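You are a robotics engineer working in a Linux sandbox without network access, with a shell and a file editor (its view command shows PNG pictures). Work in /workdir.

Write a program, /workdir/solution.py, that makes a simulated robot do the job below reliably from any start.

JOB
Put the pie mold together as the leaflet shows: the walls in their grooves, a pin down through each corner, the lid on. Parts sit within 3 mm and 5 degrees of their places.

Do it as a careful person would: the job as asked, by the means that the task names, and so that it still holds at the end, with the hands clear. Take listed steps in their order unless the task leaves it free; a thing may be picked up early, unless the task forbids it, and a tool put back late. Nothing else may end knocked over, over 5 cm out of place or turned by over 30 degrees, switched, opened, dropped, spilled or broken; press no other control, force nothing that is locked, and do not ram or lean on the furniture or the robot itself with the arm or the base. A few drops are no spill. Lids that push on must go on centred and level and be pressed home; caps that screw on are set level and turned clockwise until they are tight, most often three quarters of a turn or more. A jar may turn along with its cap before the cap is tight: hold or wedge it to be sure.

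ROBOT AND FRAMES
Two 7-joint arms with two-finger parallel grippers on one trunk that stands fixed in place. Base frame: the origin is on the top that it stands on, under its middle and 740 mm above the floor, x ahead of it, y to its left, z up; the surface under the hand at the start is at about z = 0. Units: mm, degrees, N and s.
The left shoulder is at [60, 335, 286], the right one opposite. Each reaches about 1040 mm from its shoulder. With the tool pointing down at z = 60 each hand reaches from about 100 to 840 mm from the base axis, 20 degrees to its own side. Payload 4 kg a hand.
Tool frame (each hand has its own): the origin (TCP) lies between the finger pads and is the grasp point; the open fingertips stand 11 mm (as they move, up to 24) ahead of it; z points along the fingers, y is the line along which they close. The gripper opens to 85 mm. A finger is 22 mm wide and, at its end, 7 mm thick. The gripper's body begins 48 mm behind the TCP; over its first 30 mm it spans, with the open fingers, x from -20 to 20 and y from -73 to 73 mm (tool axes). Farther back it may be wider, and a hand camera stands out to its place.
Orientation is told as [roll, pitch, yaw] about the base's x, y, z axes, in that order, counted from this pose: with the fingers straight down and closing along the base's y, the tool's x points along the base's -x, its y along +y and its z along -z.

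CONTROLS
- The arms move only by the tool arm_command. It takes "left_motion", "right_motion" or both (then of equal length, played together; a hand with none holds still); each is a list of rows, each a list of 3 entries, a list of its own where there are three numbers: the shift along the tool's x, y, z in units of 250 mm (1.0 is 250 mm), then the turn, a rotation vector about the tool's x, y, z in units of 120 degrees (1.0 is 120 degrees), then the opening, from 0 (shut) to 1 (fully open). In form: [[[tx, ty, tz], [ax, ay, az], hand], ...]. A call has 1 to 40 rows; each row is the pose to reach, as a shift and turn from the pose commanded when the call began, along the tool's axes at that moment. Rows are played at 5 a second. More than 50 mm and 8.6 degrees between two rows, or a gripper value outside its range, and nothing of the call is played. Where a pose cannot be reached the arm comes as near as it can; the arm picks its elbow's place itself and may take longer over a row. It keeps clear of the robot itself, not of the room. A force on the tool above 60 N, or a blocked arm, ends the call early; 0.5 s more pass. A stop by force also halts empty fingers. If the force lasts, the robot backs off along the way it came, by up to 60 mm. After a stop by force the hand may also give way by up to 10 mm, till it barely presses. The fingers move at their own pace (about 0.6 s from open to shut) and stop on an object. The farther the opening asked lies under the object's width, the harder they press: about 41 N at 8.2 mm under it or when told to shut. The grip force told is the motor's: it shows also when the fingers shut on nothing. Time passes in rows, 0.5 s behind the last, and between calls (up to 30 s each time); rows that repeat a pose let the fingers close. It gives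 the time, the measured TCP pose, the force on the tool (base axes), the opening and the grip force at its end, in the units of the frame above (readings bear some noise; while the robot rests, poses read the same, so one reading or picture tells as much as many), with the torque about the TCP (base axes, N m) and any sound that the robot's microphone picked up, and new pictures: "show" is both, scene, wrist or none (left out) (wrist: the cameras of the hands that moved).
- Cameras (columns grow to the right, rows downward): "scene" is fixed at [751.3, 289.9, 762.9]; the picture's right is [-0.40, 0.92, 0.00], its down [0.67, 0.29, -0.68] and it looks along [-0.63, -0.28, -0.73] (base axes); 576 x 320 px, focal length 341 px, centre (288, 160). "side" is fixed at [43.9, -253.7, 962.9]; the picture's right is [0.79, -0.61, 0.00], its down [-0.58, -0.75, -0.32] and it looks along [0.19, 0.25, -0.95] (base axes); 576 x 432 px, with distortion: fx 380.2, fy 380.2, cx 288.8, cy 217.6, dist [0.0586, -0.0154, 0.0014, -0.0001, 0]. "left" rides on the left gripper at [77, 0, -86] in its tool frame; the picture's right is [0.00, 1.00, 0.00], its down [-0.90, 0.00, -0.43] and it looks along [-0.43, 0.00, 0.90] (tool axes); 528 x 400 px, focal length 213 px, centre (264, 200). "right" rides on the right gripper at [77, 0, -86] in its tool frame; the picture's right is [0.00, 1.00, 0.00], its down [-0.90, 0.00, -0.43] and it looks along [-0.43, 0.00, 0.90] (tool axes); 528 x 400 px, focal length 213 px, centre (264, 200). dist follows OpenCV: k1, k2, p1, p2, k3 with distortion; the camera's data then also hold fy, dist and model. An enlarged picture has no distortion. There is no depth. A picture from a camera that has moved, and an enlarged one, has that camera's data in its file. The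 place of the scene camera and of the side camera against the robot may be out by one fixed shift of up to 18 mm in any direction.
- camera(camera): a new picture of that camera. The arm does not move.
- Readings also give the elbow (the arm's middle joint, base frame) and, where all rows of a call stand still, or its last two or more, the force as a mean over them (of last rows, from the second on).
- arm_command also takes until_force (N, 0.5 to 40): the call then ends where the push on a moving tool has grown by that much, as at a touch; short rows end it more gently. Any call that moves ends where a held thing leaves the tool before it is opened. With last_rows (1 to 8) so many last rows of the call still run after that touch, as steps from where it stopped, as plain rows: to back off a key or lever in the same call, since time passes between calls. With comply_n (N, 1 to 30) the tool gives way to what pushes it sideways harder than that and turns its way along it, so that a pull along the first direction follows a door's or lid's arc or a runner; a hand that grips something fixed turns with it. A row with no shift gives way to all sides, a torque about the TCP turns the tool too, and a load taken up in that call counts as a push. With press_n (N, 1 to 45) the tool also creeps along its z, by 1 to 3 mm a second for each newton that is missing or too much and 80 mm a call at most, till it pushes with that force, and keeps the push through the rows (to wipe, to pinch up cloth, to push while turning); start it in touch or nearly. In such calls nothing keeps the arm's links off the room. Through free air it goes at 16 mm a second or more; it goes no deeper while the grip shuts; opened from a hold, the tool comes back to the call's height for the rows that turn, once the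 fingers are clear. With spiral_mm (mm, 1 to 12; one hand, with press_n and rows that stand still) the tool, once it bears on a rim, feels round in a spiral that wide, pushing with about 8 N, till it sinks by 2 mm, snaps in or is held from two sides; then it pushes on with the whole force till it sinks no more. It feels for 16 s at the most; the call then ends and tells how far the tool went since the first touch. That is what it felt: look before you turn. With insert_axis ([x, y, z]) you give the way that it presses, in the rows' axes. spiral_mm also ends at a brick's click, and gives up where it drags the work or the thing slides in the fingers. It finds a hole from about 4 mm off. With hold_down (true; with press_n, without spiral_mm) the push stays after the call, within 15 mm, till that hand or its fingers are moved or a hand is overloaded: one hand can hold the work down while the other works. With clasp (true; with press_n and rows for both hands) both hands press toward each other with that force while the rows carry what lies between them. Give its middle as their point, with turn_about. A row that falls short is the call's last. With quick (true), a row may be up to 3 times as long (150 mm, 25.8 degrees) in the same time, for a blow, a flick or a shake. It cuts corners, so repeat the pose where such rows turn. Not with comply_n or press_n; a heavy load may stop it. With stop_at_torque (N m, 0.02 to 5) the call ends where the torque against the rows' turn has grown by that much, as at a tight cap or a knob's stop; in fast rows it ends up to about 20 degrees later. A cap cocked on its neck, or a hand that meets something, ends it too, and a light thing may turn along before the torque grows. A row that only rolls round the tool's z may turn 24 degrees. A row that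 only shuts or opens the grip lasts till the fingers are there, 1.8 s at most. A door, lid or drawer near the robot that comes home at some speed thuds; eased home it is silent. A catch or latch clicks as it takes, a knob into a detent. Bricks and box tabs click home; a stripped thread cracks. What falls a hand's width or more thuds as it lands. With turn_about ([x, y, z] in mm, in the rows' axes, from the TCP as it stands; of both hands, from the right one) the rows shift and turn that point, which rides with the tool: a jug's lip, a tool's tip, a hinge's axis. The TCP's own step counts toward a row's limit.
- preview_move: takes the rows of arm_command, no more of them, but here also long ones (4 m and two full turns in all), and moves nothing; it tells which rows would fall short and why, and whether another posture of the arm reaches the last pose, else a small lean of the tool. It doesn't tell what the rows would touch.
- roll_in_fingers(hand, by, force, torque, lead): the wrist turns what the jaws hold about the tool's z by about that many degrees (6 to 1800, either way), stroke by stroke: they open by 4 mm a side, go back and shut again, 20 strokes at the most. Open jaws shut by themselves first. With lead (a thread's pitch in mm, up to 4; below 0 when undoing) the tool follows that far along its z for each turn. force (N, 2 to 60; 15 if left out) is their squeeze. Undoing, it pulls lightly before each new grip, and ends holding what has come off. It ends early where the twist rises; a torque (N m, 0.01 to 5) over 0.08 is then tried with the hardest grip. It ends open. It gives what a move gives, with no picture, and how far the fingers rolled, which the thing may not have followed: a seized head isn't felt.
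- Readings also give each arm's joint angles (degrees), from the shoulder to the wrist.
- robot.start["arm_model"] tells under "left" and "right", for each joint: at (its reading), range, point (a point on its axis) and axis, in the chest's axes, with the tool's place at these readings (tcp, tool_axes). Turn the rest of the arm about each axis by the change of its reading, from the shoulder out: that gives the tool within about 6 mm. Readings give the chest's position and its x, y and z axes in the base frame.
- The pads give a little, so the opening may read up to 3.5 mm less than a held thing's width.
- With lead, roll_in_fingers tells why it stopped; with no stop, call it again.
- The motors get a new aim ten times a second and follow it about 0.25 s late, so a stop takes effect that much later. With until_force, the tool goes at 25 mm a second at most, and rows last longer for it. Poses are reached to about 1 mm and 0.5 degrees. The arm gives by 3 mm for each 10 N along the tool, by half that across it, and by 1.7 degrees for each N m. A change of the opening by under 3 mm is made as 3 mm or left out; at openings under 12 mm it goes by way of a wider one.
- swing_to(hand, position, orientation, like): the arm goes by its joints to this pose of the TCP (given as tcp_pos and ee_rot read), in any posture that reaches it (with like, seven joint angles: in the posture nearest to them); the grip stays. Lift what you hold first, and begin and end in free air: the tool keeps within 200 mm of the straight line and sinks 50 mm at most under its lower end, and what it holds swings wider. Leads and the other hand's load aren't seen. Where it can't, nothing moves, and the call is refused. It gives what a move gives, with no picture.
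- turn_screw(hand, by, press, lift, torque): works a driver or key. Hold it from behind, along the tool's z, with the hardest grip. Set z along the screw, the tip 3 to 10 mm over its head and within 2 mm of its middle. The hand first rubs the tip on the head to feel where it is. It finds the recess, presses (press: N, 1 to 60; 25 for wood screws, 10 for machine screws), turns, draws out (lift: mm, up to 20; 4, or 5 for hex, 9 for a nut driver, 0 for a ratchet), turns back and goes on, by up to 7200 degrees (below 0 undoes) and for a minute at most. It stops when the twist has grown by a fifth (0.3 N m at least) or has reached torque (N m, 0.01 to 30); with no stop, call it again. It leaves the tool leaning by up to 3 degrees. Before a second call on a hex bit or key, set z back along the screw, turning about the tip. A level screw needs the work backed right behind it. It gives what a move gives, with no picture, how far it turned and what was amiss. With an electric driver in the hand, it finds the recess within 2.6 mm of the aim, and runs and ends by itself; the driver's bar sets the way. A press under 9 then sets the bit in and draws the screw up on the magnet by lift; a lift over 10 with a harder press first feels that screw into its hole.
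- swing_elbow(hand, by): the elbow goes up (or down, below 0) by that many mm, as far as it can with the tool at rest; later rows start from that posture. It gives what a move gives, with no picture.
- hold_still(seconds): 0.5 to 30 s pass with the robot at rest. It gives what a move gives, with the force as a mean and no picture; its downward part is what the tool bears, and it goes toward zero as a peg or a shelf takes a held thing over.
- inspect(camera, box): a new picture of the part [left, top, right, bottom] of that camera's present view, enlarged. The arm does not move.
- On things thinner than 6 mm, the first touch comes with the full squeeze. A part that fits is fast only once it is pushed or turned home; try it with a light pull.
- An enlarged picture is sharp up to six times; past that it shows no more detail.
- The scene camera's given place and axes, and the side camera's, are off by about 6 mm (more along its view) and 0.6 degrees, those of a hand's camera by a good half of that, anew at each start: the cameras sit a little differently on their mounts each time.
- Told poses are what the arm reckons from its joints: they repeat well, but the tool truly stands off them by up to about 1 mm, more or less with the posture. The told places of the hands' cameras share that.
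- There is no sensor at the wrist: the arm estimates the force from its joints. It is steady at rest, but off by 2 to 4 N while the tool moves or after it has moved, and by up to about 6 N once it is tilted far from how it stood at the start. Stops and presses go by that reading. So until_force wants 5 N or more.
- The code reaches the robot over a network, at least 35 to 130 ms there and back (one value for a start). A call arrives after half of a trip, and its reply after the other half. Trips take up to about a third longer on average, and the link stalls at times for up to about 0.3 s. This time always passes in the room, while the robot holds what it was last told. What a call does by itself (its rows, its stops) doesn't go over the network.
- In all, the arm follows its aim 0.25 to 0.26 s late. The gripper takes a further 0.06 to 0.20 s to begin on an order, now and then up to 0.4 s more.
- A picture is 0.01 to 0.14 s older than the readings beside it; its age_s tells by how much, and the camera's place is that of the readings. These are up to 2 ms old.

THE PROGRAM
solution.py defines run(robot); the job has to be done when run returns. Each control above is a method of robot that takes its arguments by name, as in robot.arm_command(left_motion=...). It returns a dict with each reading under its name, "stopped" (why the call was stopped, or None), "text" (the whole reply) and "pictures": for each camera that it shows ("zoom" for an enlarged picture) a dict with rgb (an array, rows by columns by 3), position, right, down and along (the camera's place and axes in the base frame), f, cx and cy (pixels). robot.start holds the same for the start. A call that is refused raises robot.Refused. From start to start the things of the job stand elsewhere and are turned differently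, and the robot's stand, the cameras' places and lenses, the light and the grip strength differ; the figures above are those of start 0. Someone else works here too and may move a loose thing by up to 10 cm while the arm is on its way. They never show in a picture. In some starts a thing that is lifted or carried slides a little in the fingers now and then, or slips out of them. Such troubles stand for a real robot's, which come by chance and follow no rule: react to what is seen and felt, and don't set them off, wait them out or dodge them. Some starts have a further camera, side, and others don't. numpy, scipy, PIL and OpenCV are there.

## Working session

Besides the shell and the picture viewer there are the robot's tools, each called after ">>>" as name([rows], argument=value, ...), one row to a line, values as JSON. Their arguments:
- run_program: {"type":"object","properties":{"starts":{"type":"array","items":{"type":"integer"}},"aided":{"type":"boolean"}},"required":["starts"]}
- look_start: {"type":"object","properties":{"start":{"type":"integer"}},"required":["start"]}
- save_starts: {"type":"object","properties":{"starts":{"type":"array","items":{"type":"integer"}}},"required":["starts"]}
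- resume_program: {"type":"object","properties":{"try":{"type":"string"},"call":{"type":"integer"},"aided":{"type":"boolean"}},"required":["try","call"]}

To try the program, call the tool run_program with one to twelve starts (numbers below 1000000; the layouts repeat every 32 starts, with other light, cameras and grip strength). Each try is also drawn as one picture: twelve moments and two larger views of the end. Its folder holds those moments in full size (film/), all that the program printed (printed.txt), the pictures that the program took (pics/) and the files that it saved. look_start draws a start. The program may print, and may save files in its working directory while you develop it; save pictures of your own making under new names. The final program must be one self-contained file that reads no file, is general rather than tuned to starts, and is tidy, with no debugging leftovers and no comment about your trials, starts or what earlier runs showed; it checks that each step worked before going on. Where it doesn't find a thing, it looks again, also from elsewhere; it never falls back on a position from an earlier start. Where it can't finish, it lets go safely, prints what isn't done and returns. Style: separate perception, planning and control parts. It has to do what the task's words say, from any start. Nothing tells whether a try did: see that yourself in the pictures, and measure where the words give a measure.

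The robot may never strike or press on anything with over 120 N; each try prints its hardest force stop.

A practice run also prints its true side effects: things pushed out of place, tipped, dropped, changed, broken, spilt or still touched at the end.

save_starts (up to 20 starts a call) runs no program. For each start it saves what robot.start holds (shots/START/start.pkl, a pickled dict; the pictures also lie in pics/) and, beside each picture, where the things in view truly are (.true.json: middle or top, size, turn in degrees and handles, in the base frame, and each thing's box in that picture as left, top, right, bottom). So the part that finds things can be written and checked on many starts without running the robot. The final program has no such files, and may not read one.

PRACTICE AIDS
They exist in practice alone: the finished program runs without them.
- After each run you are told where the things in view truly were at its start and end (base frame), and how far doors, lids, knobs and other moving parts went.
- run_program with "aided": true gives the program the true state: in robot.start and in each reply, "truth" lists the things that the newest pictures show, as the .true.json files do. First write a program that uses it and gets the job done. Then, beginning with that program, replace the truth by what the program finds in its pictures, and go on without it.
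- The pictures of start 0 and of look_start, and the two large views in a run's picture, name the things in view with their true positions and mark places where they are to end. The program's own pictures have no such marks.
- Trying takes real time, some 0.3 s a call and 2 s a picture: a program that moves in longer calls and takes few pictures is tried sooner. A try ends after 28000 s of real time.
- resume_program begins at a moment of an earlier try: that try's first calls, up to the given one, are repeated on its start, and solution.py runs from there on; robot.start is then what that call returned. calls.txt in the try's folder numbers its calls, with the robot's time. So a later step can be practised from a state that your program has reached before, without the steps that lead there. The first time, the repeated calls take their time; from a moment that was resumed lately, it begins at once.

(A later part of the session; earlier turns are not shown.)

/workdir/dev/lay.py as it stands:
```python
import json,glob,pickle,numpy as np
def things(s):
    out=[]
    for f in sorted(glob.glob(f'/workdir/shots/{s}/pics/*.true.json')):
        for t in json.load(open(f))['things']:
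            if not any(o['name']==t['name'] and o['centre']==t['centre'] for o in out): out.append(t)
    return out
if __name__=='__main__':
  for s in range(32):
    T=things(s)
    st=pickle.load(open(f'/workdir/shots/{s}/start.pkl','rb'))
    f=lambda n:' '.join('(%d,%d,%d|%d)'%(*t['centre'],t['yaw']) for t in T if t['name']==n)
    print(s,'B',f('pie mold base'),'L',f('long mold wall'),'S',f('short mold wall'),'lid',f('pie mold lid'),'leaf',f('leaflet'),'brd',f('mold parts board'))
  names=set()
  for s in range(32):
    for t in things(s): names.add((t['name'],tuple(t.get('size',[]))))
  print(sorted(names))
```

View /workdir/dev/m.png

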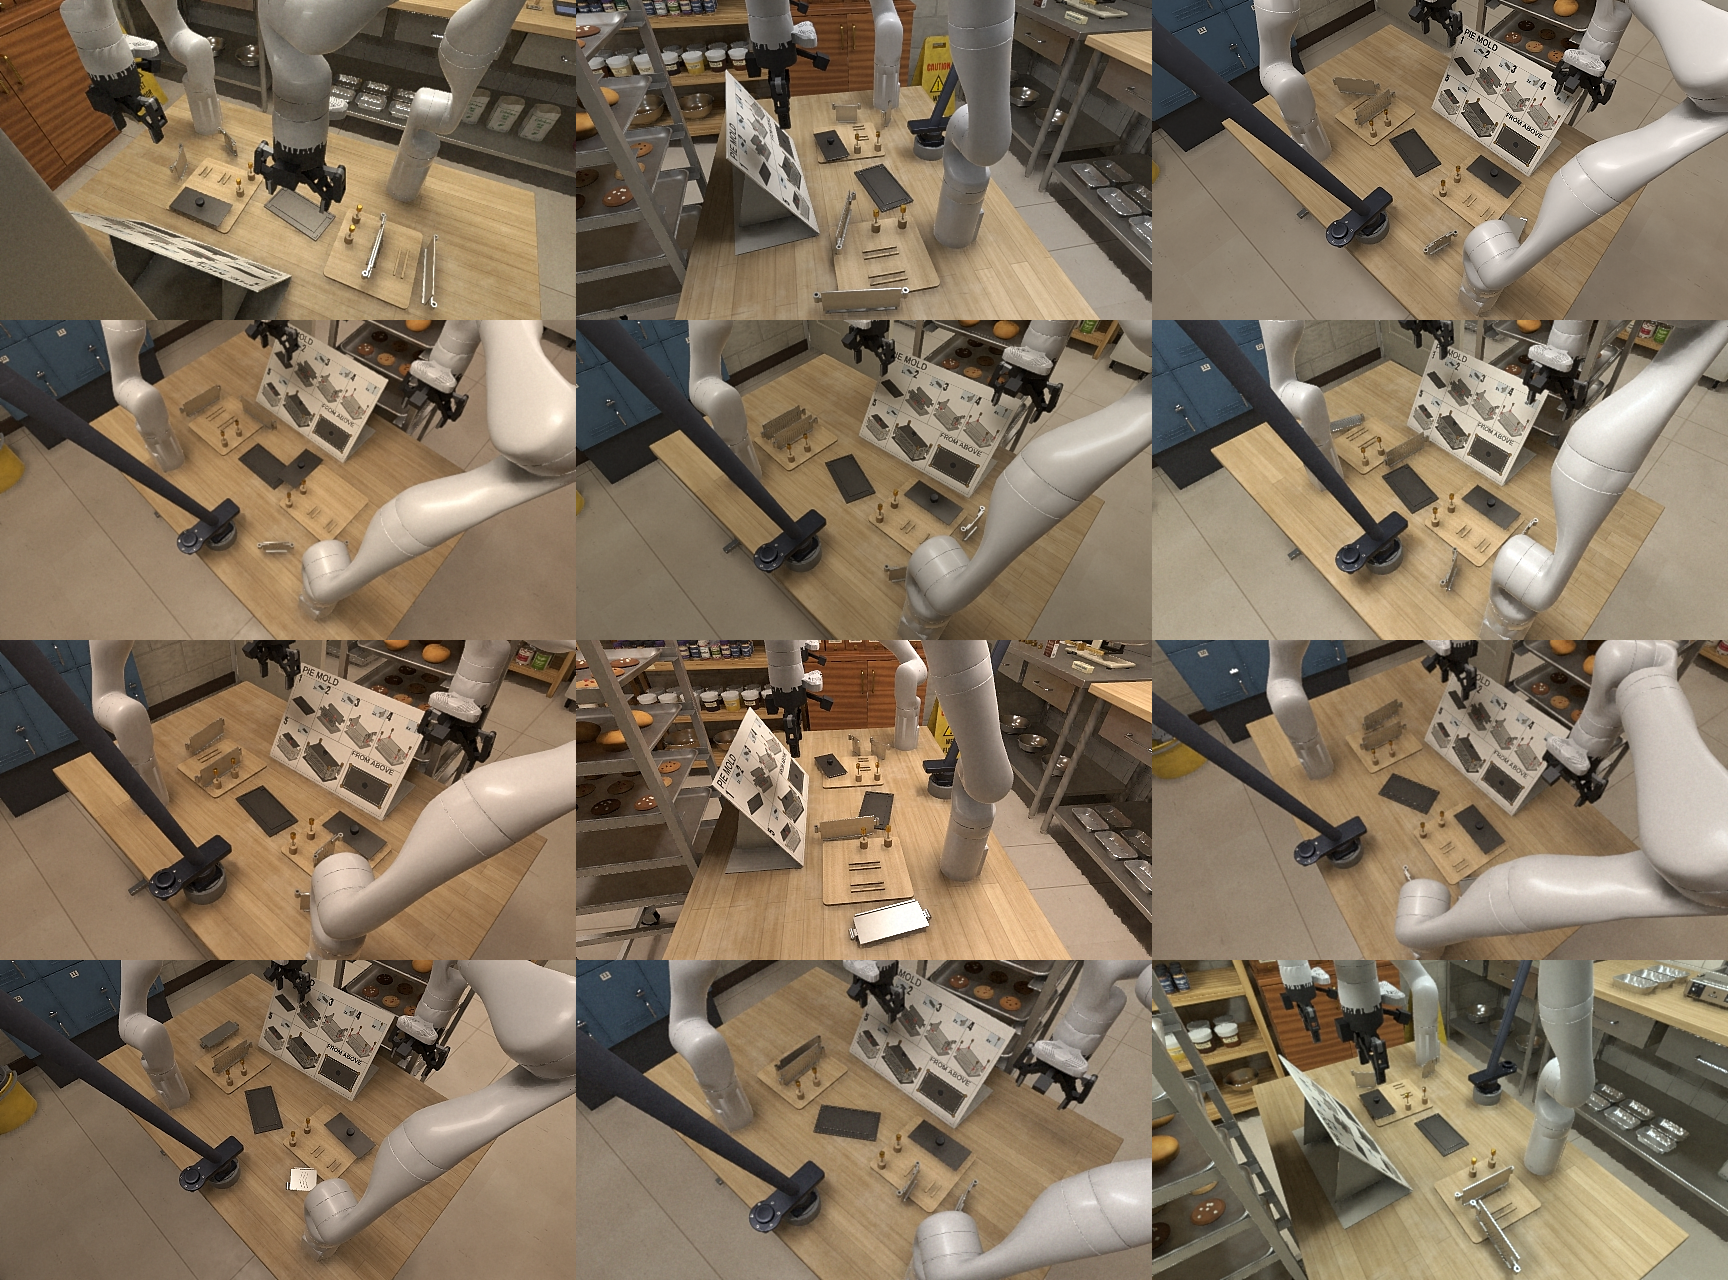

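```bash
cd /workdir && python3 -c "
import cv2,numpy as np
L=[17,18,19,21,25,28,30,31,14]
ims=[cv2.imread(f'shots/{s}/pics/000_side.png') for s in L]
for s,i in zip(L,ims): cv2.putText(i,str(s),(5,25),0,1,(0,0,255),2)
cv2.imwrite('dev/m.png',np.vstack([np.hstack(ims[i*3:i*3+3]) for i in range(3)]))
"
cat > dev/l2.py <<'E'
from lay import *
for s in range(32):
    T=things(s)
    st=pickle.load(open(f'/workdir/shots/{s}/start.pkl','rb'))
    print(s, st['left_tcp_pos'],st['right_tcp_pos'],st['left_ee_rot'],st['right_ee_rot'],st['chest position'],list(st['pictures']))
    print('    ',[(t['name'][:5],t['tilt'],t['foot_top_z']) for t in T if 'wall' in t['name'] or 'lid' in t['name']], [(t['centre'],t['tilt']) for t in T if 'pin' in t['name']])
E
cd dev; python3 l2.py
```

```text
0 [432.7, 155.4, 320.5] [418.2, -189.6, 327.2] [0.0, 0.0, 0.0] [0.0, 0.0, 0.1] [-0.1, 0.1, 285.6] ['scene', 'right', 'left', 'side']
     [('long ', 0, [8.0, 74.0]), ('short', 0, [0.0, 66.0]), ('long ', 0, [0.0, 66.0]), ('short', 0, [0.0, 66.0]), ('pie m', 0, [8.0, 40.0])] [([226.0, 241.0, 42.0], 2), ([291.0, 241.0, 42.0], 2), ([211.0, -79.0, 42.0], 2), ([276.0, -79.0, 42.0], 2)]
1 [414.9, 198.9, 297.2] [425.3, -174.4, 304.7] [0.0, 0.0, 0.0] [0.0, 0.0, 0.0] [0.0, 0.1, 285.7] ['scene', 'right', 'left', 'side']
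     [('long ', 0, [8.0, 74.0]), ('short', 0, [0.0, 66.0]), ('long ', 0, [0.0, 66.0]), ('short', 0, [0.0, 66.0]), ('pie m', 0, [8.0, 40.0])] [([176.0, 291.0, 42.0], 2), ([241.0, 291.0, 42.0], 2), ([161.0, -29.0, 42.0], 2), ([226.0, -29.0, 42.0], 2)]
2 [436.9, 143.7, 322.0] [528.9, -242.1, 270.3] [0.0, 0.0, 0.0] [0.0, -0.1, -0.1] [0.0, -0.1, 285.7] ['scene', 'right', 'left', 'side']
     [('long ', 0, [8.0, 74.0]), ('short', 80, [-9.0, 23.0]), ('long ', 5, [-2.0, 79.0]), ('short', 0, [0.0, 66.0]), ('pie m', 0, [8.0, 40.0])] [([226.0, 240.0, 42.0], 2), ([291.0, 241.0, 42.0], 2), ([211.0, -79.0, 42.0], 2), ([276.0, -79.0, 42.0], 2)]
3 [423.8, 176.7, 314.8] [478.9, -257.0, 343.1] [-0.1, 0.1, 0.1] [0.0, -0.1, 0.0] [0.1, -0.1, 285.8] ['scene', 'right', 'left', 'side']
     [('long ', 0, [8.0, 74.0]), ('short', 0, [0.0, 66.0]), ('long ', 0, [0.0, 66.0]), ('short', 0, [0.0, 66.0]), ('pie m', 5, [-1.0, 45.0])] [([226.0, 240.0, 42.0], 2), ([291.0, 241.0, 42.0], 2), ([211.0, -79.0, 42.0], 2), ([276.0, -79.0, 42.0], 2)]
4 [431.8, 158.0, 283.9] [492.6, -229.4, 306.2] [0.0, 0.0, 0.0] [0.0, -0.1, 0.0] [0.1, -0.1, 285.7] ['scene', 'right', 'left', 'side']
     [('long ', 0, [8.0, 74.0]), ('short', 0, [0.0, 66.0]), ('long ', 0, [8.0, 74.0]), ('short', 0, [0.0, 66.0]), ('pie m', 0, [8.0, 40.0])] [([193.0, 273.0, 42.0], 2), ([257.0, 270.0, 42.0], 2), ([211.0, -79.0, 42.0], 2), ([276.0, -79.0, 42.0], 2)]
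5 [404.0, 217.8, 331.6] [439.9, -135.0, 300.0] [0.0, 0.0, 0.0] [0.1, -0.1, 0.0] [-0.1, -0.1, 285.9] ['scene', 'right', 'left', 'side']
     [('long ', 0, [0.0, 66.0]), ('short', 0, [0.0, 66.0]), ('long ', 96, [-5.0, 29.0]), ('short', 0, [0.0, 66.0]), ('pie m', 0, [8.0, 40.0])] [([176.0, 290.0, 42.0], 2), ([241.0, 291.0, 42.0], 2), ([161.0, -29.0, 42.0], 2), ([226.0, -29.0, 42.0], 2)]
6 [420.8, 186.2, 297.8] [470.1, -273.3, 268.1] [0.0, -0.2, -0.1] [0.0, -0.1, -0.1] [0.0, 0.0, 285.8] ['scene', 'right', 'left', 'side']
     [('long ', 0, [8.0, 74.0]), ('short', 0, [8.0, 74.0]), ('long ', 0, [0.0, 66.0]), ('short', 0, [0.0, 66.0]), ('pie m', 0, [8.0, 40.0])] [([226.0, 240.0, 42.0], 2), ([291.0, 241.0, 42.0], 2), ([212.0, -79.0, 42.0], 2), ([277.0, -79.0, 42.0], 2)]
7 [443.9, 120.5, 259.9] [455.0, -297.4, 252.3] [0.0, 0.0, -0.1] [0.1, -0.1, 0.0] [-0.1, 0.0, 285.8] ['scene', 'right', 'left', 'side']
     [('long ', 0, [0.0, 66.0]), ('short', 0, [0.0, 66.0]), ('long ', 90, [0.0, 19.0]), ('short', 8, [-3.0, 77.0]), ('pie m', 0, [8.0, 40.0])] [([226.0, 240.0, 42.0], 2), ([291.0, 241.0, 42.0], 2), ([211.0, -79.0, 42.0], 2), ([276.0, -79.0, 42.0], 2)]
8 [445.3, 114.5, 301.9] [468.1, -276.5, 274.2] [0.0, 0.0, 0.0] [0.1, -0.1, -0.1] [0.1, 0.2, 285.9] ['scene', 'right', 'left', 'side']
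     [('long ', 0, [8.0, 74.0]), ('short', 0, [0.0, 66.0]), ('long ', 0, [8.0, 74.0]), ('short', 80, [-9.0, 23.0]), ('pie m', 0, [8.0, 40.0])] [([226.0, 240.0, 42.0], 2), ([291.0, 241.0, 42.0], 2), ([211.0, -79.0, 42.0], 2), ([276.0, -79.0, 42.0], 2)]
9 [498.2, 217.5, 245.2] [497.2, -219.6, 261.9] [-0.2, 0.0, 0.1] [0.0, 0.0, 0.0] [0.0, 0.3, 286.0] ['scene', 'right', 'left', 'side']
     [('long ', 0, [8.0, 74.0]), ('short', 101, [-4.0, 28.0]), ('long ', 90, [0.0, 19.0]), ('short', 0, [0.0, 66.0]), ('pie m', 0, [8.0, 40.0])] [([226.0, 241.0, 42.0], 2), ([291.0, 241.0, 42.0], 2), ([211.0, -79.0, 42.0], 2), ([276.0, -79.0, 42.0], 2)]
10 [438.9, 137.4, 244.1] [457.9, -292.6, 256.5] [0.0, 0.0, 0.0] [0.0, -0.1, 0.0] [0.1, -0.0, 285.9] ['scene', 'right', 'left', 'side']
     [('long ', 0, [8.0, 74.0]), ('short', 0, [8.0, 74.0]), ('long ', 0, [8.0, 74.0]), ('short', 0, [0.0, 66.0]), ('pie m', 0, [8.0, 40.0])] [([226.0, 240.0, 42.0], 2), ([291.0, 241.0, 42.0], 2), ([210.0, -79.0, 42.0], 2), ([276.0, -79.0, 42.0], 2)]
11 [443.3, 122.4, 331.4] [490.2, -235.6, 278.2] [0.0, 0.0, 0.0] [-0.1, -0.2, -0.1] [0.0, 0.1, 285.9] ['scene', 'right', 'left', 'side']
     [('long ', 0, [8.0, 74.0]), ('short', 0, [0.0, 66.0]), ('long ', 6, [-2.0, 81.0]), ('short', 0, [0.0, 66.0]), ('pie m', 0, [8.0, 40.0])] [([192.0, 271.0, 42.0], 2), ([257.0, 270.0, 42.0], 2), ([211.0, -79.0, 42.0], 2), ([276.0, -79.0, 42.0], 2)]
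12 [420.4, 185.5, 316.2] [497.6, -218.7, 288.0] [0.0, 0.1, 0.0] [0.1, 0.0, -0.1] [-0.1, 0.0, 285.8] ['scene', 'right', 'left', 'side']
     [('long ', 0, [8.0, 74.0]), ('short', 0, [8.0, 74.0]), ('long ', 94, [-4.0, 20.0]), ('short', 0, [0.0, 66.0]), ('pie m', 0, [8.0, 40.0])] [([226.0, 240.0, 42.0], 2), ([291.0, 241.0, 42.0], 2), ([211.0, -79.0, 42.0], 2), ([276.0, -79.0, 42.0], 2)]
13 [449.6, 96.5, 261.3] [459.1, -292.0, 321.6] [0.0, 0.0, 0.0] [-0.1, -0.1, 0.0] [0.1, -0.0, 285.7] ['scene', 'right', 'left', 'side']
     [('long ', 0, [8.0, 74.0]), ('short', 0, [0.0, 66.0]), ('long ', 0, [0.0, 66.0]), ('short', 0, [8.0, 74.0]), ('pie m', 0, [8.0, 40.0])] [([176.0, 191.0, 42.0], 2), ([241.0, 191.0, 42.0], 2), ([161.0, -129.0, 42.0], 2), ([226.0, -129.0, 42.0], 2)]
14 [468.3, 275.7, 240.9] [449.9, -96.8, 309.9] [0.0, 0.0, 0.0] [0.0, 0.0, 0.0] [0.0, -0.0, 286.0] ['scene', 'right', 'left', 'side']
     [('long ', 0, [8.0, 74.0]), ('short', 0, [8.0, 74.0]), ('long ', 0, [0.0, 66.0]), ('short', 0, [8.0, 74.0]), ('pie m', 0, [8.0, 40.0])] [([167.0, 297.0, 42.0], 2), ([231.0, 290.0, 42.0], 2), ([161.0, -29.0, 42.0], 2), ([226.0, -29.0, 42.0], 2)]
15 [423.6, 178.7, 268.2] [439.2, -133.7, 287.7] [0.0, 0.0, 0.0] [-0.1, 0.0, 0.0] [-0.1, 0.1, 285.7] ['scene', 'right', 'left', 'side']
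     [('long ', 0, [8.0, 74.0]), ('short', 0, [0.0, 66.0]), ('long ', 0, [8.0, 74.0]), ('short', 0, [0.0, 66.0]), ('pie m', 0, [8.0, 40.0])] [([176.0, 291.0, 42.0], 2), ([241.0, 291.0, 42.0], 2), ([161.0, -29.0, 42.0], 2), ([226.0, -29.0, 42.0], 2)]
16 [431.0, 161.6, 309.0] [478.7, -257.0, 238.3] [-0.1, -0.1, 0.1] [0.0, 0.0, 0.0] [-0.2, -0.2, 285.8] ['scene', 'right', 'left', 'side']
     [('long ', 0, [8.0, 74.0]), ('short', 0, [0.0, 66.0]), ('long ', 0, [8.0, 74.0]), ('short', 0, [0.0, 66.0]), ('pie m', 0, [8.0, 40.0])] [([226.0, 241.0, 42.0], 2), ([291.0, 241.0, 42.0], 2), ([211.0, -79.0, 42.0], 2), ([276.0, -79.0, 42.0], 2)]
17 [448.4, 102.3, 275.9] [474.4, -265.4, 314.6] [0.0, 0.0, 0.0] [0.0, 0.0, 0.0] [0.0, 0.0, 285.7] ['scene', 'right', 'left', 'side']
     [('long ', 0, [8.0, 74.0]), ('short', 89, [-1.0, 20.0]), ('long ', 101, [-4.0, 28.0]), ('short', 80, [-9.0, 23.0]), ('pie m', 0, [8.0, 40.0])] [([226.0, 240.0, 42.0], 2), ([291.0, 241.0, 42.0], 2), ([211.0, -79.0, 42.0], 2), ([276.0, -79.0, 42.0], 2)]
18 [476.4, 261.4, 245.6] [444.8, -117.0, 299.6] [0.0, 0.0, 0.0] [0.0, -0.1, 0.0] [-0.1, 0.0, 285.6] ['scene', 'right', 'left', 'side']
     [('long ', 0, [0.0, 66.0]), ('short', 0, [0.0, 66.0]), ('long ', 0, [8.0, 74.0]), ('short', 0, [8.0, 74.0]), ('pie m', 0, [8.0, 40.0])] [([672.0, 106.0, 42.0], 2), ([671.0, 41.0, 42.0], 2), ([321.0, 89.0, 42.0], 2), ([321.0, 24.0, 42.0], 2)]
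19 [538.8, 70.6, 334.0] [412.1, -354.6, 310.4] [0.0, 0.0, 0.0] [0.0, -0.2, 0.0] [0.1, -0.2, 285.5] ['scene', 'right', 'left', 'side']
     [('long ', 0, [8.0, 74.0]), ('short', 0, [8.0, 74.0]), ('long ', 96, [-5.0, 29.0]), ('short', 80, [-9.0, 23.0]), ('pie m', 4, [0.0, 42.0])] [([226.0, 190.0, 42.0], 2), ([291.0, 191.0, 42.0], 2), ([211.0, -129.0, 42.0], 2), ([276.0, -129.0, 42.0], 2)]
20 [427.8, 167.8, 324.0] [478.2, -258.4, 246.8] [0.0, 0.1, 0.0] [0.0, 0.0, 0.0] [0.0, 0.1, 285.9] ['scene', 'right', 'left', 'side']
     [('long ', 0, [8.0, 74.0]), ('short', 0, [0.0, 66.0]), ('long ', 0, [8.0, 74.0]), ('short', 0, [0.0, 66.0]), ('pie m', 0, [8.0, 40.0])] [([226.0, 241.0, 42.0], 2), ([291.0, 241.0, 42.0], 2), ([211.0, -79.0, 42.0], 2), ([276.0, -79.0, 42.0], 2)]
21 [452.4, 84.5, 321.6] [487.0, -356.6, 296.4] [0.0, -0.1, -0.1] [0.0, -0.1, -0.1] [0.1, 0.1, 285.7] ['scene', 'right', 'left', 'side']
     [('long ', 0, [8.0, 74.0]), ('short', 80, [-9.0, 23.0]), ('long ', 0, [8.0, 74.0]), ('short', 0, [0.0, 66.0]), ('pie m', 0, [8.0, 40.0])] [([176.0, 241.0, 42.0], 2), ([241.0, 241.0, 42.0], 2), ([161.0, -79.0, 42.0], 2), ([226.0, -79.0, 42.0], 2)]
22 [442.1, 124.8, 275.8] [488.5, -238.0, 247.5] [0.0, 0.0, -0.1] [-0.1, 0.0, 0.0] [-0.1, 0.1, 285.8] ['scene', 'right', 'left', 'side']
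     [('long ', 0, [8.0, 74.0]), ('short', 0, [0.0, 66.0]), ('long ', 0, [8.0, 74.0]), ('short', 0, [0.0, 66.0]), ('pie m', 0, [8.0, 40.0])] [([226.0, 241.0, 42.0], 2), ([291.0, 241.0, 42.0], 2), ([211.0, -79.0, 42.0], 2), ([276.0, -79.0, 42.0], 2)]
23 [508.2, 192.8, 244.7] [492.3, -230.1, 259.7] [0.0, 0.0, 0.0] [0.0, 0.0, 0.0] [0.0, -0.1, 285.9] ['scene', 'right', 'left', 'side']
     [('long ', 0, [8.0, 74.0]), ('short', 0, [8.0, 74.0]), ('long ', 90, [0.0, 19.0]), ('short', 0, [0.0, 66.0]), ('pie m', 0, [8.0, 40.0])] [([226.0, 240.0, 42.0], 2), ([291.0, 241.0, 42.0], 2), ([211.0, -79.0, 42.0], 2), ([276.0, -79.0, 42.0], 2)]
24 [447.3, 108.5, 270.7] [429.2, -333.4, 295.5] [0.0, 0.0, 0.0] [0.1, -0.1, 0.0] [-0.1, 0.1, 285.7] ['scene', 'right', 'left', 'side']
     [('long ', 0, [8.0, 74.0]), ('short', 0, [8.0, 74.0]), ('long ', 0, [0.0, 66.0]), ('short', 80, [-9.0, 23.0]), ('pie m', 0, [8.0, 40.0])] [([226.0, 191.0, 42.0], 2), ([291.0, 191.0, 42.0], 2), ([211.0, -129.0, 42.0], 2), ([276.0, -129.0, 42.0], 2)]
25 [501.3, 209.5, 246.8] [488.9, -237.4, 273.5] [0.0, 0.0, 0.0] [0.0, -0.1, -0.1] [0.1, -0.0, 285.8] ['scene', 'right', 'left', 'side']
     [('long ', 0, [8.0, 74.0]), ('short', 15, [-6.0, 85.0]), ('long ', 0, [8.0, 74.0]), ('short', 0, [8.0, 74.0]), ('pie m', 5, [-1.0, 46.0])] [([226.0, 241.0, 42.0], 2), ([291.0, 241.0, 42.0], 2), ([211.0, -79.0, 42.0], 2), ([276.0, -79.0, 42.0], 2)]
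26 [457.1, 364.9, 279.6] [445.3, -114.1, 323.0] [0.0, 0.0, 0.0] [0.0, 0.0, 0.0] [0.0, -0.0, 285.8] ['scene', 'right', 'left', 'side']
     [('long ', 0, [8.0, 74.0]), ('short', 0, [8.0, 74.0]), ('long ', 0, [0.0, 66.0]), ('short', 0, [0.0, 66.0]), ('pie m', 0, [8.0, 40.0])] [([176.0, 291.0, 42.0], 2), ([241.0, 291.0, 42.0], 2), ([161.0, -29.0, 42.0], 2), ([226.0, -29.0, 42.0], 2)]
27 [438.1, 139.9, 335.2] [514.1, -175.7, 238.0] [0.0, 0.0, 0.1] [0.0, 0.0, 0.0] [-0.1, 0.1, 285.8] ['scene', 'right', 'left', 'side']
     [('long ', 0, [8.0, 74.0]), ('short', 0, [8.0, 74.0]), ('long ', 0, [0.0, 66.0]), ('short', 0, [0.0, 66.0]), ('pie m', 0, [8.0, 40.0])] [([226.0, 240.0, 42.0], 2), ([291.0, 241.0, 42.0], 2), ([211.0, -79.0, 42.0], 2), ([276.0, -79.0, 42.0], 2)]
28 [540.8, 54.4, 313.5] [524.5, -485.2, 283.0] [0.0, -0.1, -0.1] [0.0, -0.1, -0.1] [0.2, -0.2, 285.8] ['scene', 'right', 'left', 'side']
     [('long ', 0, [0.0, 66.0]), ('short', 83, [-6.0, 30.0]), ('long ', 0, [8.0, 74.0]), ('short', 0, [0.0, 66.0]), ('pie m', 0, [8.0, 40.0])] [([226.0, 190.0, 42.0], 2), ([291.0, 191.0, 42.0], 2), ([211.0, -129.0, 42.0], 2), ([276.0, -129.0, 42.0], 2)]
29 [445.3, 116.3, 305.7] [503.0, -205.3, 265.1] [0.0, 0.0, 0.0] [0.0, -0.1, 0.0] [-0.2, 0.0, 285.7] ['scene', 'right', 'left', 'side']
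     [('long ', 0, [0.0, 66.0]), ('short', 0, [8.0, 74.0]), ('long ', 0, [8.0, 74.0]), ('short', 0, [0.0, 66.0]), ('pie m', 0, [8.0, 40.0])] [([226.0, 240.0, 42.0], 2), ([291.0, 241.0, 42.0], 2), ([211.0, -79.0, 42.0], 2), ([276.0, -79.0, 42.0], 2)]
30 [466.2, 280.3, 315.1] [442.5, -126.6, 279.1] [0.0, -0.1, 0.1] [0.0, 0.0, 0.0] [-0.0, 0.2, 285.9] ['scene', 'right', 'left', 'side']
     [('long ', 0, [8.0, 74.0]), ('short', 0, [0.0, 66.0]), ('long ', 0, [0.0, 66.0]), ('short', 0, [0.0, 66.0]), ('pie m', 0, [7.0, 40.0])] [([176.0, 291.0, 42.0], 2), ([241.0, 291.0, 42.0], 2), ([161.0, -29.0, 42.0], 2), ([226.0, -29.0, 42.0], 2)]
31 [434.7, 150.8, 341.1] [378.3, -261.3, 343.9] [0.0, -0.1, 0.0] [0.0, 0.0, 0.1] [-0.1, 0.0, 285.7] ['scene', 'right', 'left', 'side']
     [('long ', 0, [8.0, 74.0]), ('short', 72, [-7.0, 41.0]), ('long ', 0, [0.0, 66.0]), ('short', 93, [0.0, 23.0]), ('pie m', 0, [8.0, 40.0])] [([226.0, 241.0, 42.0], 2), ([291.0, 241.0, 42.0], 2), ([210.0, -79.0, 42.0], 2), ([276.0, -79.0, 42.0], 2)]
```

View /workdir/dev/m.png

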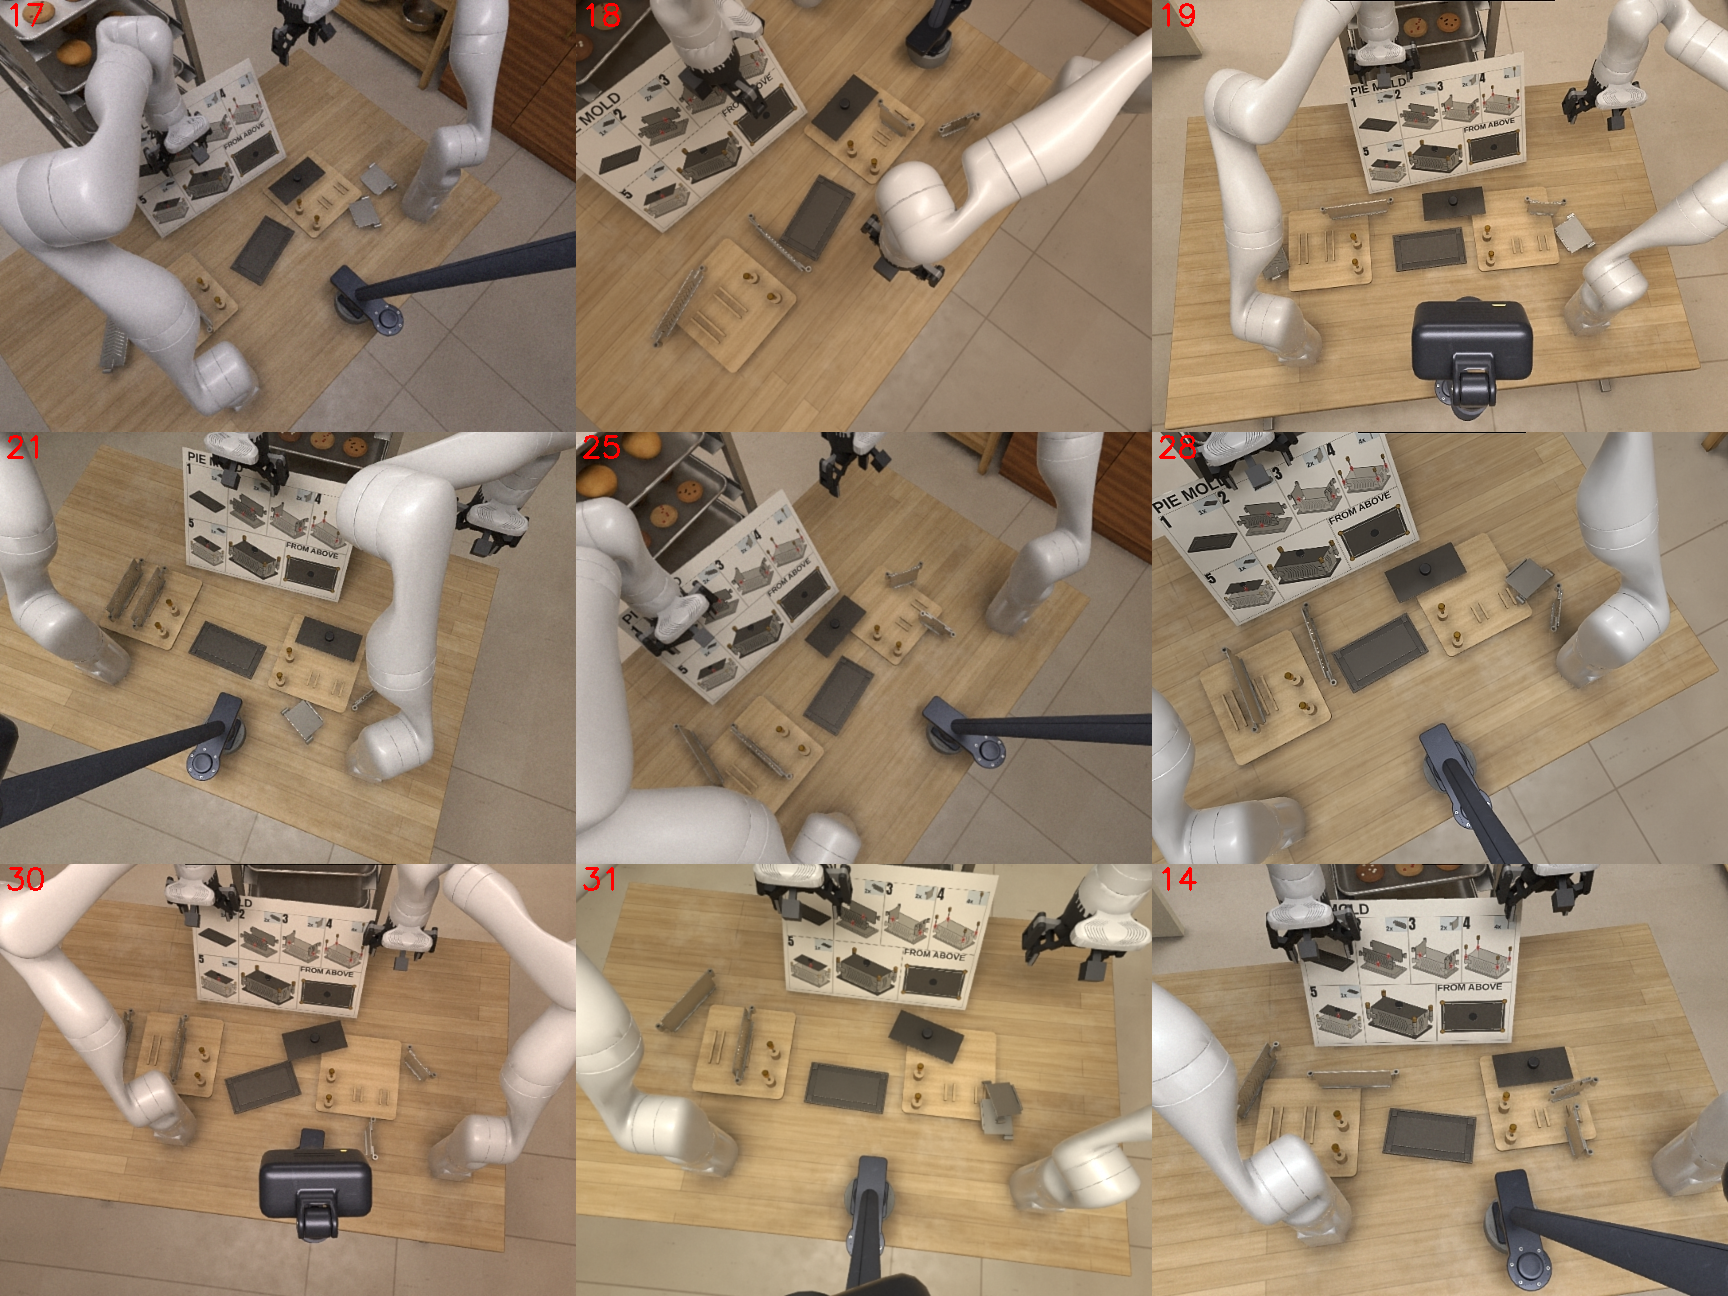

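```bash
cd /workdir && cat > dev/common.py <<'E'
import numpy as np, cv2, pickle, time
from scipy.spatial.transform import Rotation as Rot
R0=np.diag([-1.,1,-1])
def rot_of(rpy): return Rot.from_euler('xyz',rpy,degrees=True).as_matrix()@R0
def rpy_of(R): return Rot.from_matrix(R@R0.T).as_euler('xyz',degrees=True)
class Hand:
    def __init__(s,robot,name):
        s.r=robot;s.n=name;s.last=robot.start
        s.p=np.array(s.last[name+'_tcp_pos'],float);s.R=rot_of(s.last[name+'_ee_rot']);s.g=1.0
    def go(s,p=None,R=None,g=None,step=45,astep=8,show='none',**kw):
        p=s.p if p is None else np.array(p,float);R=s.R if R is None else R;g=s.g if g is None else g
        d=s.R.T@(p-s.p);rv=Rot.from_matrix(s.R.T@R).as_rotvec(degrees=True)
        n=int(max(1,np.ceil(np.linalg.norm(d)/step),np.ceil(np.linalg.norm(rv)/astep)))
        rows=[[list(d*(i+1)/n/250),list(rv*(i+1)/n/120),g] for i in range(n)]
        if np.abs(np.array([r[0] for r in rows])).max()>1 or np.abs(np.array([r[1] for r in rows])).max()>1: print('big rows')
        o=s.r.arm_command(**{s.n+'_motion':rows},show=show,**kw)
        s.p,s.R,s.g=p,R,g;s.last=o
        print(s.n,np.round(p,1),o[s.n+'_tcp_pos'],o[s.n+'_ee_rot'],o[s.n+'_wrist_force'],o[s.n+'_opening'],o['stopped'])
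        return o
def save(name,pic):
    pickle.dump(pic,open(name+'.pkl','wb')); cv2.imwrite(name+'.png',pic['rgb'][:,:,::-1])
E
cat dev/common.py > solution.py; cat >> solution.py <<'E'
def run(robot):
    L=Hand(robot,'left');R=Hand(robot,'right')
    t=time.time()
    o=robot.inspect(camera='right',box=[200,140,528,345]); print(o['text']); print({k:(v if k!='rgb' else v.shape) for k,v in o['pictures']['zoom'].items()})
    save('leaf',o['pictures']['zoom'])
    o=R.go([300,-250,327],show='wrist'); print(o['text'])
    o=L.go([230,92,200],show='wrist'); save('base',o['pictures']['left'])
    o=robot.inspect(camera='left',box=[132,40,396,240]); save('basez',o['pictures']['zoom'])
    o=L.go([280,330,200],show='wrist'); save('long',o['pictures']['left'])
    o=robot.inspect(camera='left',box=[132,0,396,200]); save('longz',o['pictures']['zoom'])
    o=R.go([230,-220,180],show='wrist'); save('short',o['pictures']['right'])
    o=robot.inspect(camera='right',box=[0,0,528,400]); save('shortz',o['pictures']['zoom'])
    print({k:(v if k!='rgb' else v.shape) for k,v in o['pictures']['zoom'].items()})
    o=R.go([300,-150,250])
    o=R.go([330,-60,230],rot_of([0,-35,0]),show='wrist'); save('leaf2',o['pictures']['right'])
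    o=robot.inspect(camera='right',box=[64,50,464,350]); save('leaf3',o['pictures']['zoom'])
    print(time.time()-t)
E
```

```text
(no output)
```

>>> run_program(starts=[0], aided=true)

```text
start 0: the program ran to its end; ended at 11 s after 11 calls; force stops 0; side effects: none; picture: runs/003_start0/film.png
truly, at the start (base frame, mm): pie mold base middle [257.0, 92.0, 4.0], turned -104.0 degrees; long mold wall middle [295.0, 304.0, 41.0], turned 0.0 degrees; short mold wall middle [264.0, -289.0, 33.0], turned 20.0 degrees; long mold wall middle [298.0, 438.0, 33.0], turned -173.0 degrees; short mold wall middle [131.0, -201.0, 33.0], turned 62.0 degrees; corner pin middle [226.0, 241.0, 42.0], turned -90.0 degrees; corner pin middle [291.0, 241.0, 42.0], turned -90.0 degrees; corner pin middle [211.0, -79.0, 42.0], turned -90.0 degrees; corner pin middle [276.0, -79.0, 42.0], turned -90.0 degrees; pie mold lid middle [357.0, -155.0, 24.0], turned -90.0 degrees; leaflet middle [540.0, -57.0, 133.0], turned -87.0 degrees; mold parts board middle [295.0, -150.0, 17.0], turned -90.0 degrees; mold parts board middle [295.0, 310.0, 17.0], turned -90.0 degrees; sweet bun middle [857.0, 109.0, 286.0]
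truly, at the end (base frame, mm): pie mold base middle [257.0, 92.0, 4.0], turned -104.0 degrees; long mold wall middle [295.0, 304.0, 41.0], turned 0.0 degrees; short mold wall middle [264.0, -289.0, 33.0], turned 20.0 degrees; long mold wall middle [298.0, 438.0, 33.0], turned -173.0 degrees; short mold wall middle [131.0, -201.0, 33.0], turned 62.0 degrees; corner pin middle [226.0, 241.0, 42.0], turned -90.0 degrees; corner pin middle [291.0, 241.0, 42.0], turned -90.0 degrees; corner pin middle [211.0, -79.0, 42.0], turned -90.0 degrees; corner pin middle [276.0, -79.0, 42.0], turned -90.0 degrees; pie mold lid middle [357.0, -155.0, 24.0], turned -90.0 degrees; mold parts board middle [295.0, 310.0, 17.0], turned -90.0 degrees; mold parts board middle [295.0, -150.0, 17.0], turned -90.0 degrees; leaflet middle [540.0, -57.0, 133.0], turned -87.0 degrees
1.61 times; it has an f, cx and cy of its own
{'position': array([ 341. , -188.9,  413. ]), 'right': array([-2.2e-03,  1.0e+00, -9.0e-04]), 'down': array([0.9027, 0.0024, 0.4303]), 'along': array([ 4.303e-01,  1.000e-04, -9.027e-01]), 'f': 343.0, 'cx': 103.0, 'cy': 131.6, 'age_s': 0.029, 'rgb': (400, 528, 3)}
right [ 300. -250.  327.] [299.8, -249.7, 326.8] [0.1, -0.3, 0.0] [-0.7, 0.8, -1.4] 85.3 None
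clock: 1.3
left_tcp_pos: [432.7, 155.5, 320.4]
left_ee_rot: [0.0, 0.0, 0.0]
left_wrist_force: [0.1, -0.9, 0.0]
left_moment: [0.13, 0.04, 0.0]
left_opening: 85.3
left_finger_force: 0.0
left_joint angles: [-0.5, 17.5, -34.8, 86.5, 10.1, 79.1, 145.1]
left_elbow: [183.0, 337.9, 688.1]
right_tcp_pos: [299.8, -249.7, 326.8]
right_ee_rot: [0.1, -0.3, 0.0]
right_wrist_force: [-0.7, 0.8, -1.4]
right_moment: [0.2, -0.2, 0.15]
right_opening: 85.3
right_finger_force: 0.0
right_joint angles: [-32.2, -9.6, -41.2, 108.9, -6.5, 78.1, 172.7]
right_elbow: [-5.8, -295.8, 700.1]
right joints allow a turn about the tool's z of: [360.0, 0.0]
chest position: [-0.1, 0.1, 285.6]
chest axes: [[1.0, 0.0, 0.0], [0.0, 1.0, 0.0], [0.0, 0.0, 1.0]]
left [230.  92. 200.] [229.7, 91.9, 199.6] [0.1, -0.1, 0.0] [0.5, 0.0, 0.0] 85.3 None
left [280. 330. 200.] [279.7, 330.0, 200.1] [-0.1, 0.0, 0.0] [0.3, -1.0, 0.1] 85.3 None
right [ 230. -220.  180.] [229.3, -219.8, 181.0] [-0.2, 0.0, 0.0] [-0.6, -1.0, 0.5] 85.3 None
{'position': array([ 152.5, -219.3,  266.2]), 'right': array([-0.001 ,  1.    , -0.0025]), 'down': array([0.9025, 0.002 , 0.4307]), 'along': array([ 0.4307, -0.0018, -0.9025]), 'f': 213.1, 'cx': 264.0, 'cy': 200.0, 'age_s': 0.052, 'rgb': (400, 528, 3)}
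right [ 300. -150.  250.] [300.7, -149.7, 249.3] [0.0, 0.1, 0.1] [-0.9, 0.2, -1.5] 85.3 None
right [330. -60. 230.] [330.0, -60.1, 230.1] [-0.1, -34.9, 0.1] [-2.6, -0.3, 1.2] 85.3 None
8.265411138534546
```

```bash
cd /workdir && ls runs/003_start0 runs/003_start0/* | head -70; cat runs/003_start0/calls.txt; cd runs/003_start0; python3 -c "
import cv2,numpy as np
ims=[cv2.imread(n+'.png') for n in ['leaf3','base','basez','long','longz','short']]
cv2.imwrite('/workdir/dev/m.png',np.vstack([np.hstack(ims[i*3:i*3+3]) for i in range(2)]))
"
```

```text
runs/003_start0/base.pkl
runs/003_start0/base.png
runs/003_start0/basez.pkl
runs/003_start0/basez.png
runs/003_start0/calls.txt
runs/003_start0/film.png
runs/003_start0/leaf.pkl
runs/003_start0/leaf.png
runs/003_start0/leaf2.pkl
runs/003_start0/leaf2.png
runs/003_start0/leaf3.pkl
runs/003_start0/leaf3.png
runs/003_start0/long.pkl
runs/003_start0/long.png
runs/003_start0/longz.pkl
runs/003_start0/longz.png
runs/003_start0/printed.txt
runs/003_start0/short.pkl
runs/003_start0/short.png
runs/003_start0/shortz.pkl
runs/003_start0/shortz.png
runs/003_start0/solution.py

runs/003_start0:
base.pkl
base.png
basez.pkl
basez.png
calls.txt
film
film.png
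leaf.pkl
leaf.png
leaf2.pkl
leaf2.png
leaf3.pkl
leaf3.png
long.pkl
long.png
longz.pkl
longz.png
pics
printed.txt
short.pkl
short.png
shortz.pkl
shortz.png
solution.py

runs/003_start0/film:
00_0s.png
01_0s.png
02_0s.png
03_6s.png
04_6s.png
05_6s.png
06_6s.png
07_6s.png
08_6s.png
09_11s.png
10_11s.png
11_11s.png

runs/003_start0/pics:
000_left.json
000_left.png
000_right.json
000_right.png
000_scene.json
000_scene.png
1 0.1 s inspect
2 1.3 s arm_command
3 3.3 s arm_command
4 3.4 s inspect
5 6.4 s arm_command
6 6.5 s inspect
7 7.9 s arm_command
8 8.0 s inspect
9 9.2 s arm_command
10 11.2 s arm_command
11 11.3 s inspect
```

View /workdir/dev/m.png

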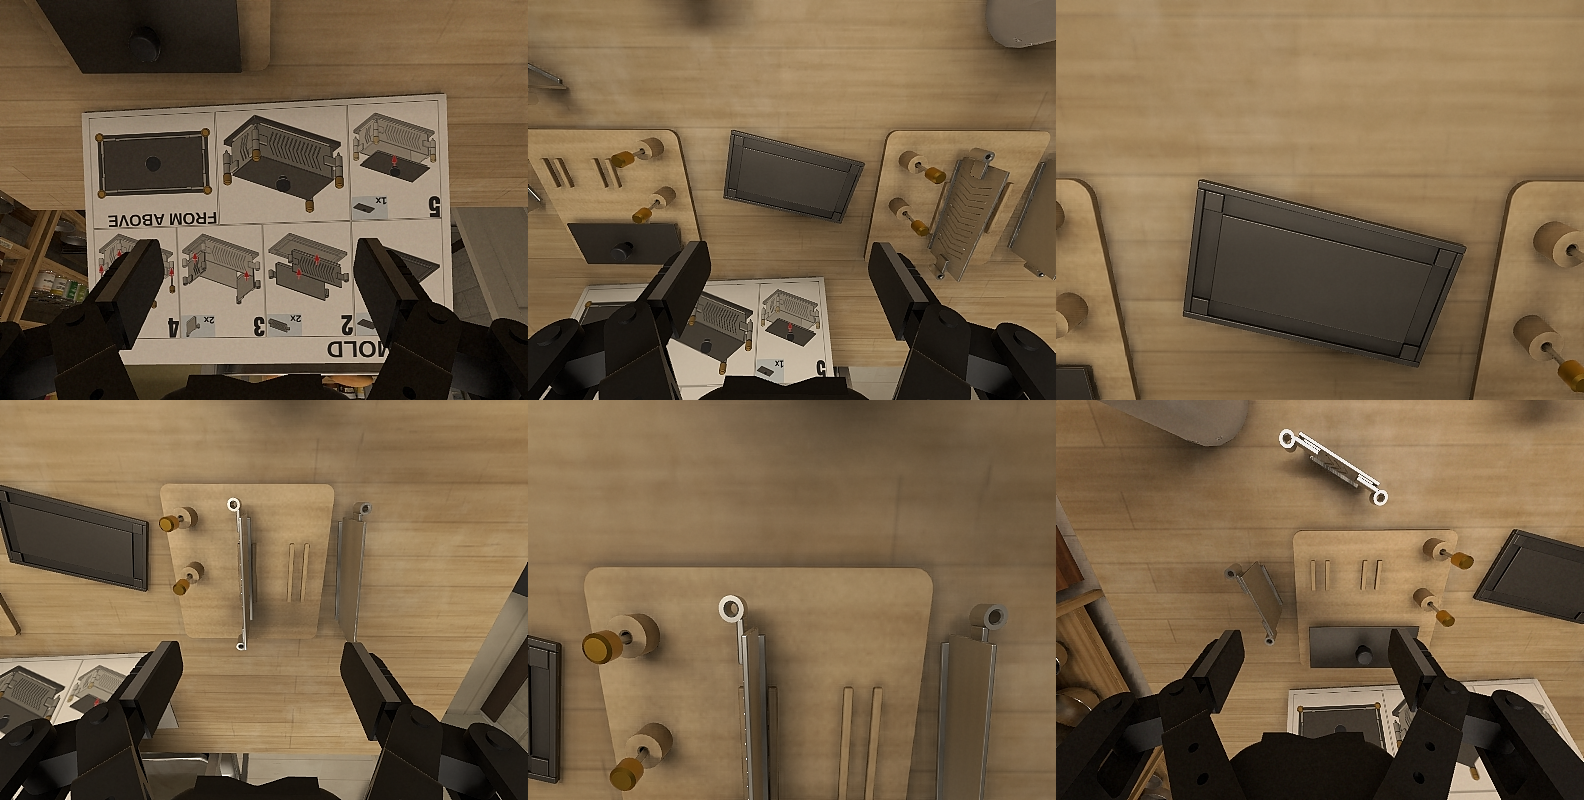

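```bash
cd /workdir && cat dev/common.py > solution.py; cat >> solution.py <<'E'
def proj(pic,P):
    d=np.array(P,float)-pic['position']; z=d@pic['along']
    return np.array([pic['cx']+pic['f']*(d@pic['right'])/z, pic['cy']+pic['f']*(d@pic['down'])/z]),z
def zoom(robot,cam,pic,P,w,name):
    (u,v),z=proj(pic,P); hw=w/2*pic['f']/z; hh=hw*400/528
    o=robot.inspect(camera=cam,box=[int(max(0,u-hw)),int(max(0,v-hh)),int(min(528,u+hw)),int(min(400,v+hh))]); save(name,o['pictures']['zoom'])
def run(robot):
    L=Hand(robot,'left');R=Hand(robot,'right')
    o=L.go([330,400,300])
    o=R.go([330,-60,330])
    o=R.go([360,-57,330],rot_of([0,-60,0]),show='wrist'); p=o['pictures']['right']; save('leaf',p)
    for i,(y,x,z) in enumerate([(95,560,180),(-5,560,180),(-110,560,180),(-210,560,180),(95,490,70),(-35,490,70),(-180,490,70)]):
        zoom(robot,'right',p,[x,y,z],170,'lf%d'%i)
    o=R.go([330,-60,330],rot_of([0,0,0]))
    o=R.go([330,-300,330],rot_of([0,0,0]))
    o=L.go([295,150,200],rot_of([0,0,90]))
    o=L.go([295,200,100],rot_of([30,0,0])@rot_of([0,0,0]).T@rot_of([0,0,90]),show='wrist'); p=o['pictures']['left']; save('w',p)
    zoom(robot,'left',p,[295,304,41],220,'w0')
    zoom(robot,'left',p,[225,304,41],110,'w1')
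    zoom(robot,'left',p,[365,304,41],110,'w2')
E
```

```text
(no output)
```

>>> run_program(starts=[0])

```text
start 0: the program ran to its end; ended at 19 s after 17 calls; force stops 0; side effects: none; picture: runs/004_start0/film.png
truly, at the start (base frame, mm): pie mold base middle [257.0, 92.0, 4.0], turned -104.0 degrees; long mold wall middle [295.0, 304.0, 41.0], turned 0.0 degrees; short mold wall middle [264.0, -289.0, 33.0], turned 20.0 degrees; long mold wall middle [298.0, 438.0, 33.0], turned -173.0 degrees; short mold wall middle [131.0, -201.0, 33.0], turned 62.0 degrees; corner pin middle [226.0, 241.0, 42.0], turned -90.0 degrees; corner pin middle [291.0, 241.0, 42.0], turned -90.0 degrees; corner pin middle [211.0, -79.0, 42.0], turned -90.0 degrees; corner pin middle [276.0, -79.0, 42.0], turned -90.0 degrees; pie mold lid middle [357.0, -155.0, 24.0], turned -90.0 degrees; leaflet middle [540.0, -57.0, 133.0], turned -87.0 degrees; mold parts board middle [295.0, -150.0, 17.0], turned -90.0 degrees; mold parts board middle [295.0, 310.0, 17.0], turned -90.0 degrees; sweet bun middle [857.0, 109.0, 286.0]
truly, at the end (base frame, mm): pie mold base middle [257.0, 92.0, 4.0], turned -104.0 degrees; long mold wall middle [295.0, 304.0, 41.0], turned 0.0 degrees; short mold wall middle [264.0, -289.0, 33.0], turned 20.0 degrees; long mold wall middle [298.0, 438.0, 33.0], turned -173.0 degrees; short mold wall middle [131.0, -201.0, 33.0], turned 62.0 degrees; corner pin middle [226.0, 241.0, 42.0], turned -90.0 degrees; corner pin middle [291.0, 241.0, 42.0], turned -90.0 degrees; corner pin middle [211.0, -79.0, 42.0], turned -90.0 degrees; corner pin middle [276.0, -79.0, 42.0], turned -90.0 degrees; pie mold lid middle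 [357.0, -155.0, 24.0], turned -90.0 degrees; mold parts board middle [295.0, 310.0, 17.0], turned -90.0 degrees; leaflet middle [540.0, -57.0, 133.0], turned -87.0 degrees; mold parts board middle [295.0, -150.0, 17.0], turned -90.0 degrees
left [330. 400. 300.] [329.9, 400.5, 299.6] [-0.2, -0.2, 0.0] [0.5, 0.4, -0.5] 85.3 None
right [330. -60. 330.] [329.4, -59.5, 329.9] [-0.1, -0.1, 0.1] [-0.5, -0.4, 0.5] 85.3 None
right [360. -57. 330.] [359.8, -57.2, 329.8] [-0.1, -59.9, -0.1] [-4.1, -1.0, 1.5] 85.3 None
right [330. -60. 330.] [330.2, -58.9, 331.4] [0.3, -0.3, 0.2] [-0.5, 0.0, 0.3] 85.3 None
right [ 330. -300.  330.] [330.1, -299.8, 330.0] [0.2, 0.0, 0.1] [-1.5, 1.5, -0.2] 85.3 None
left [295. 150. 200.] [294.5, 150.2, 199.3] [-0.1, -0.3, 90.0] [0.0, 0.5, -0.5] 85.3 None
left [295. 200. 100.] [294.7, 200.6, 99.7] [0.1, -29.9, 89.9] [0.0, -0.8, 0.9] 85.3 None
```

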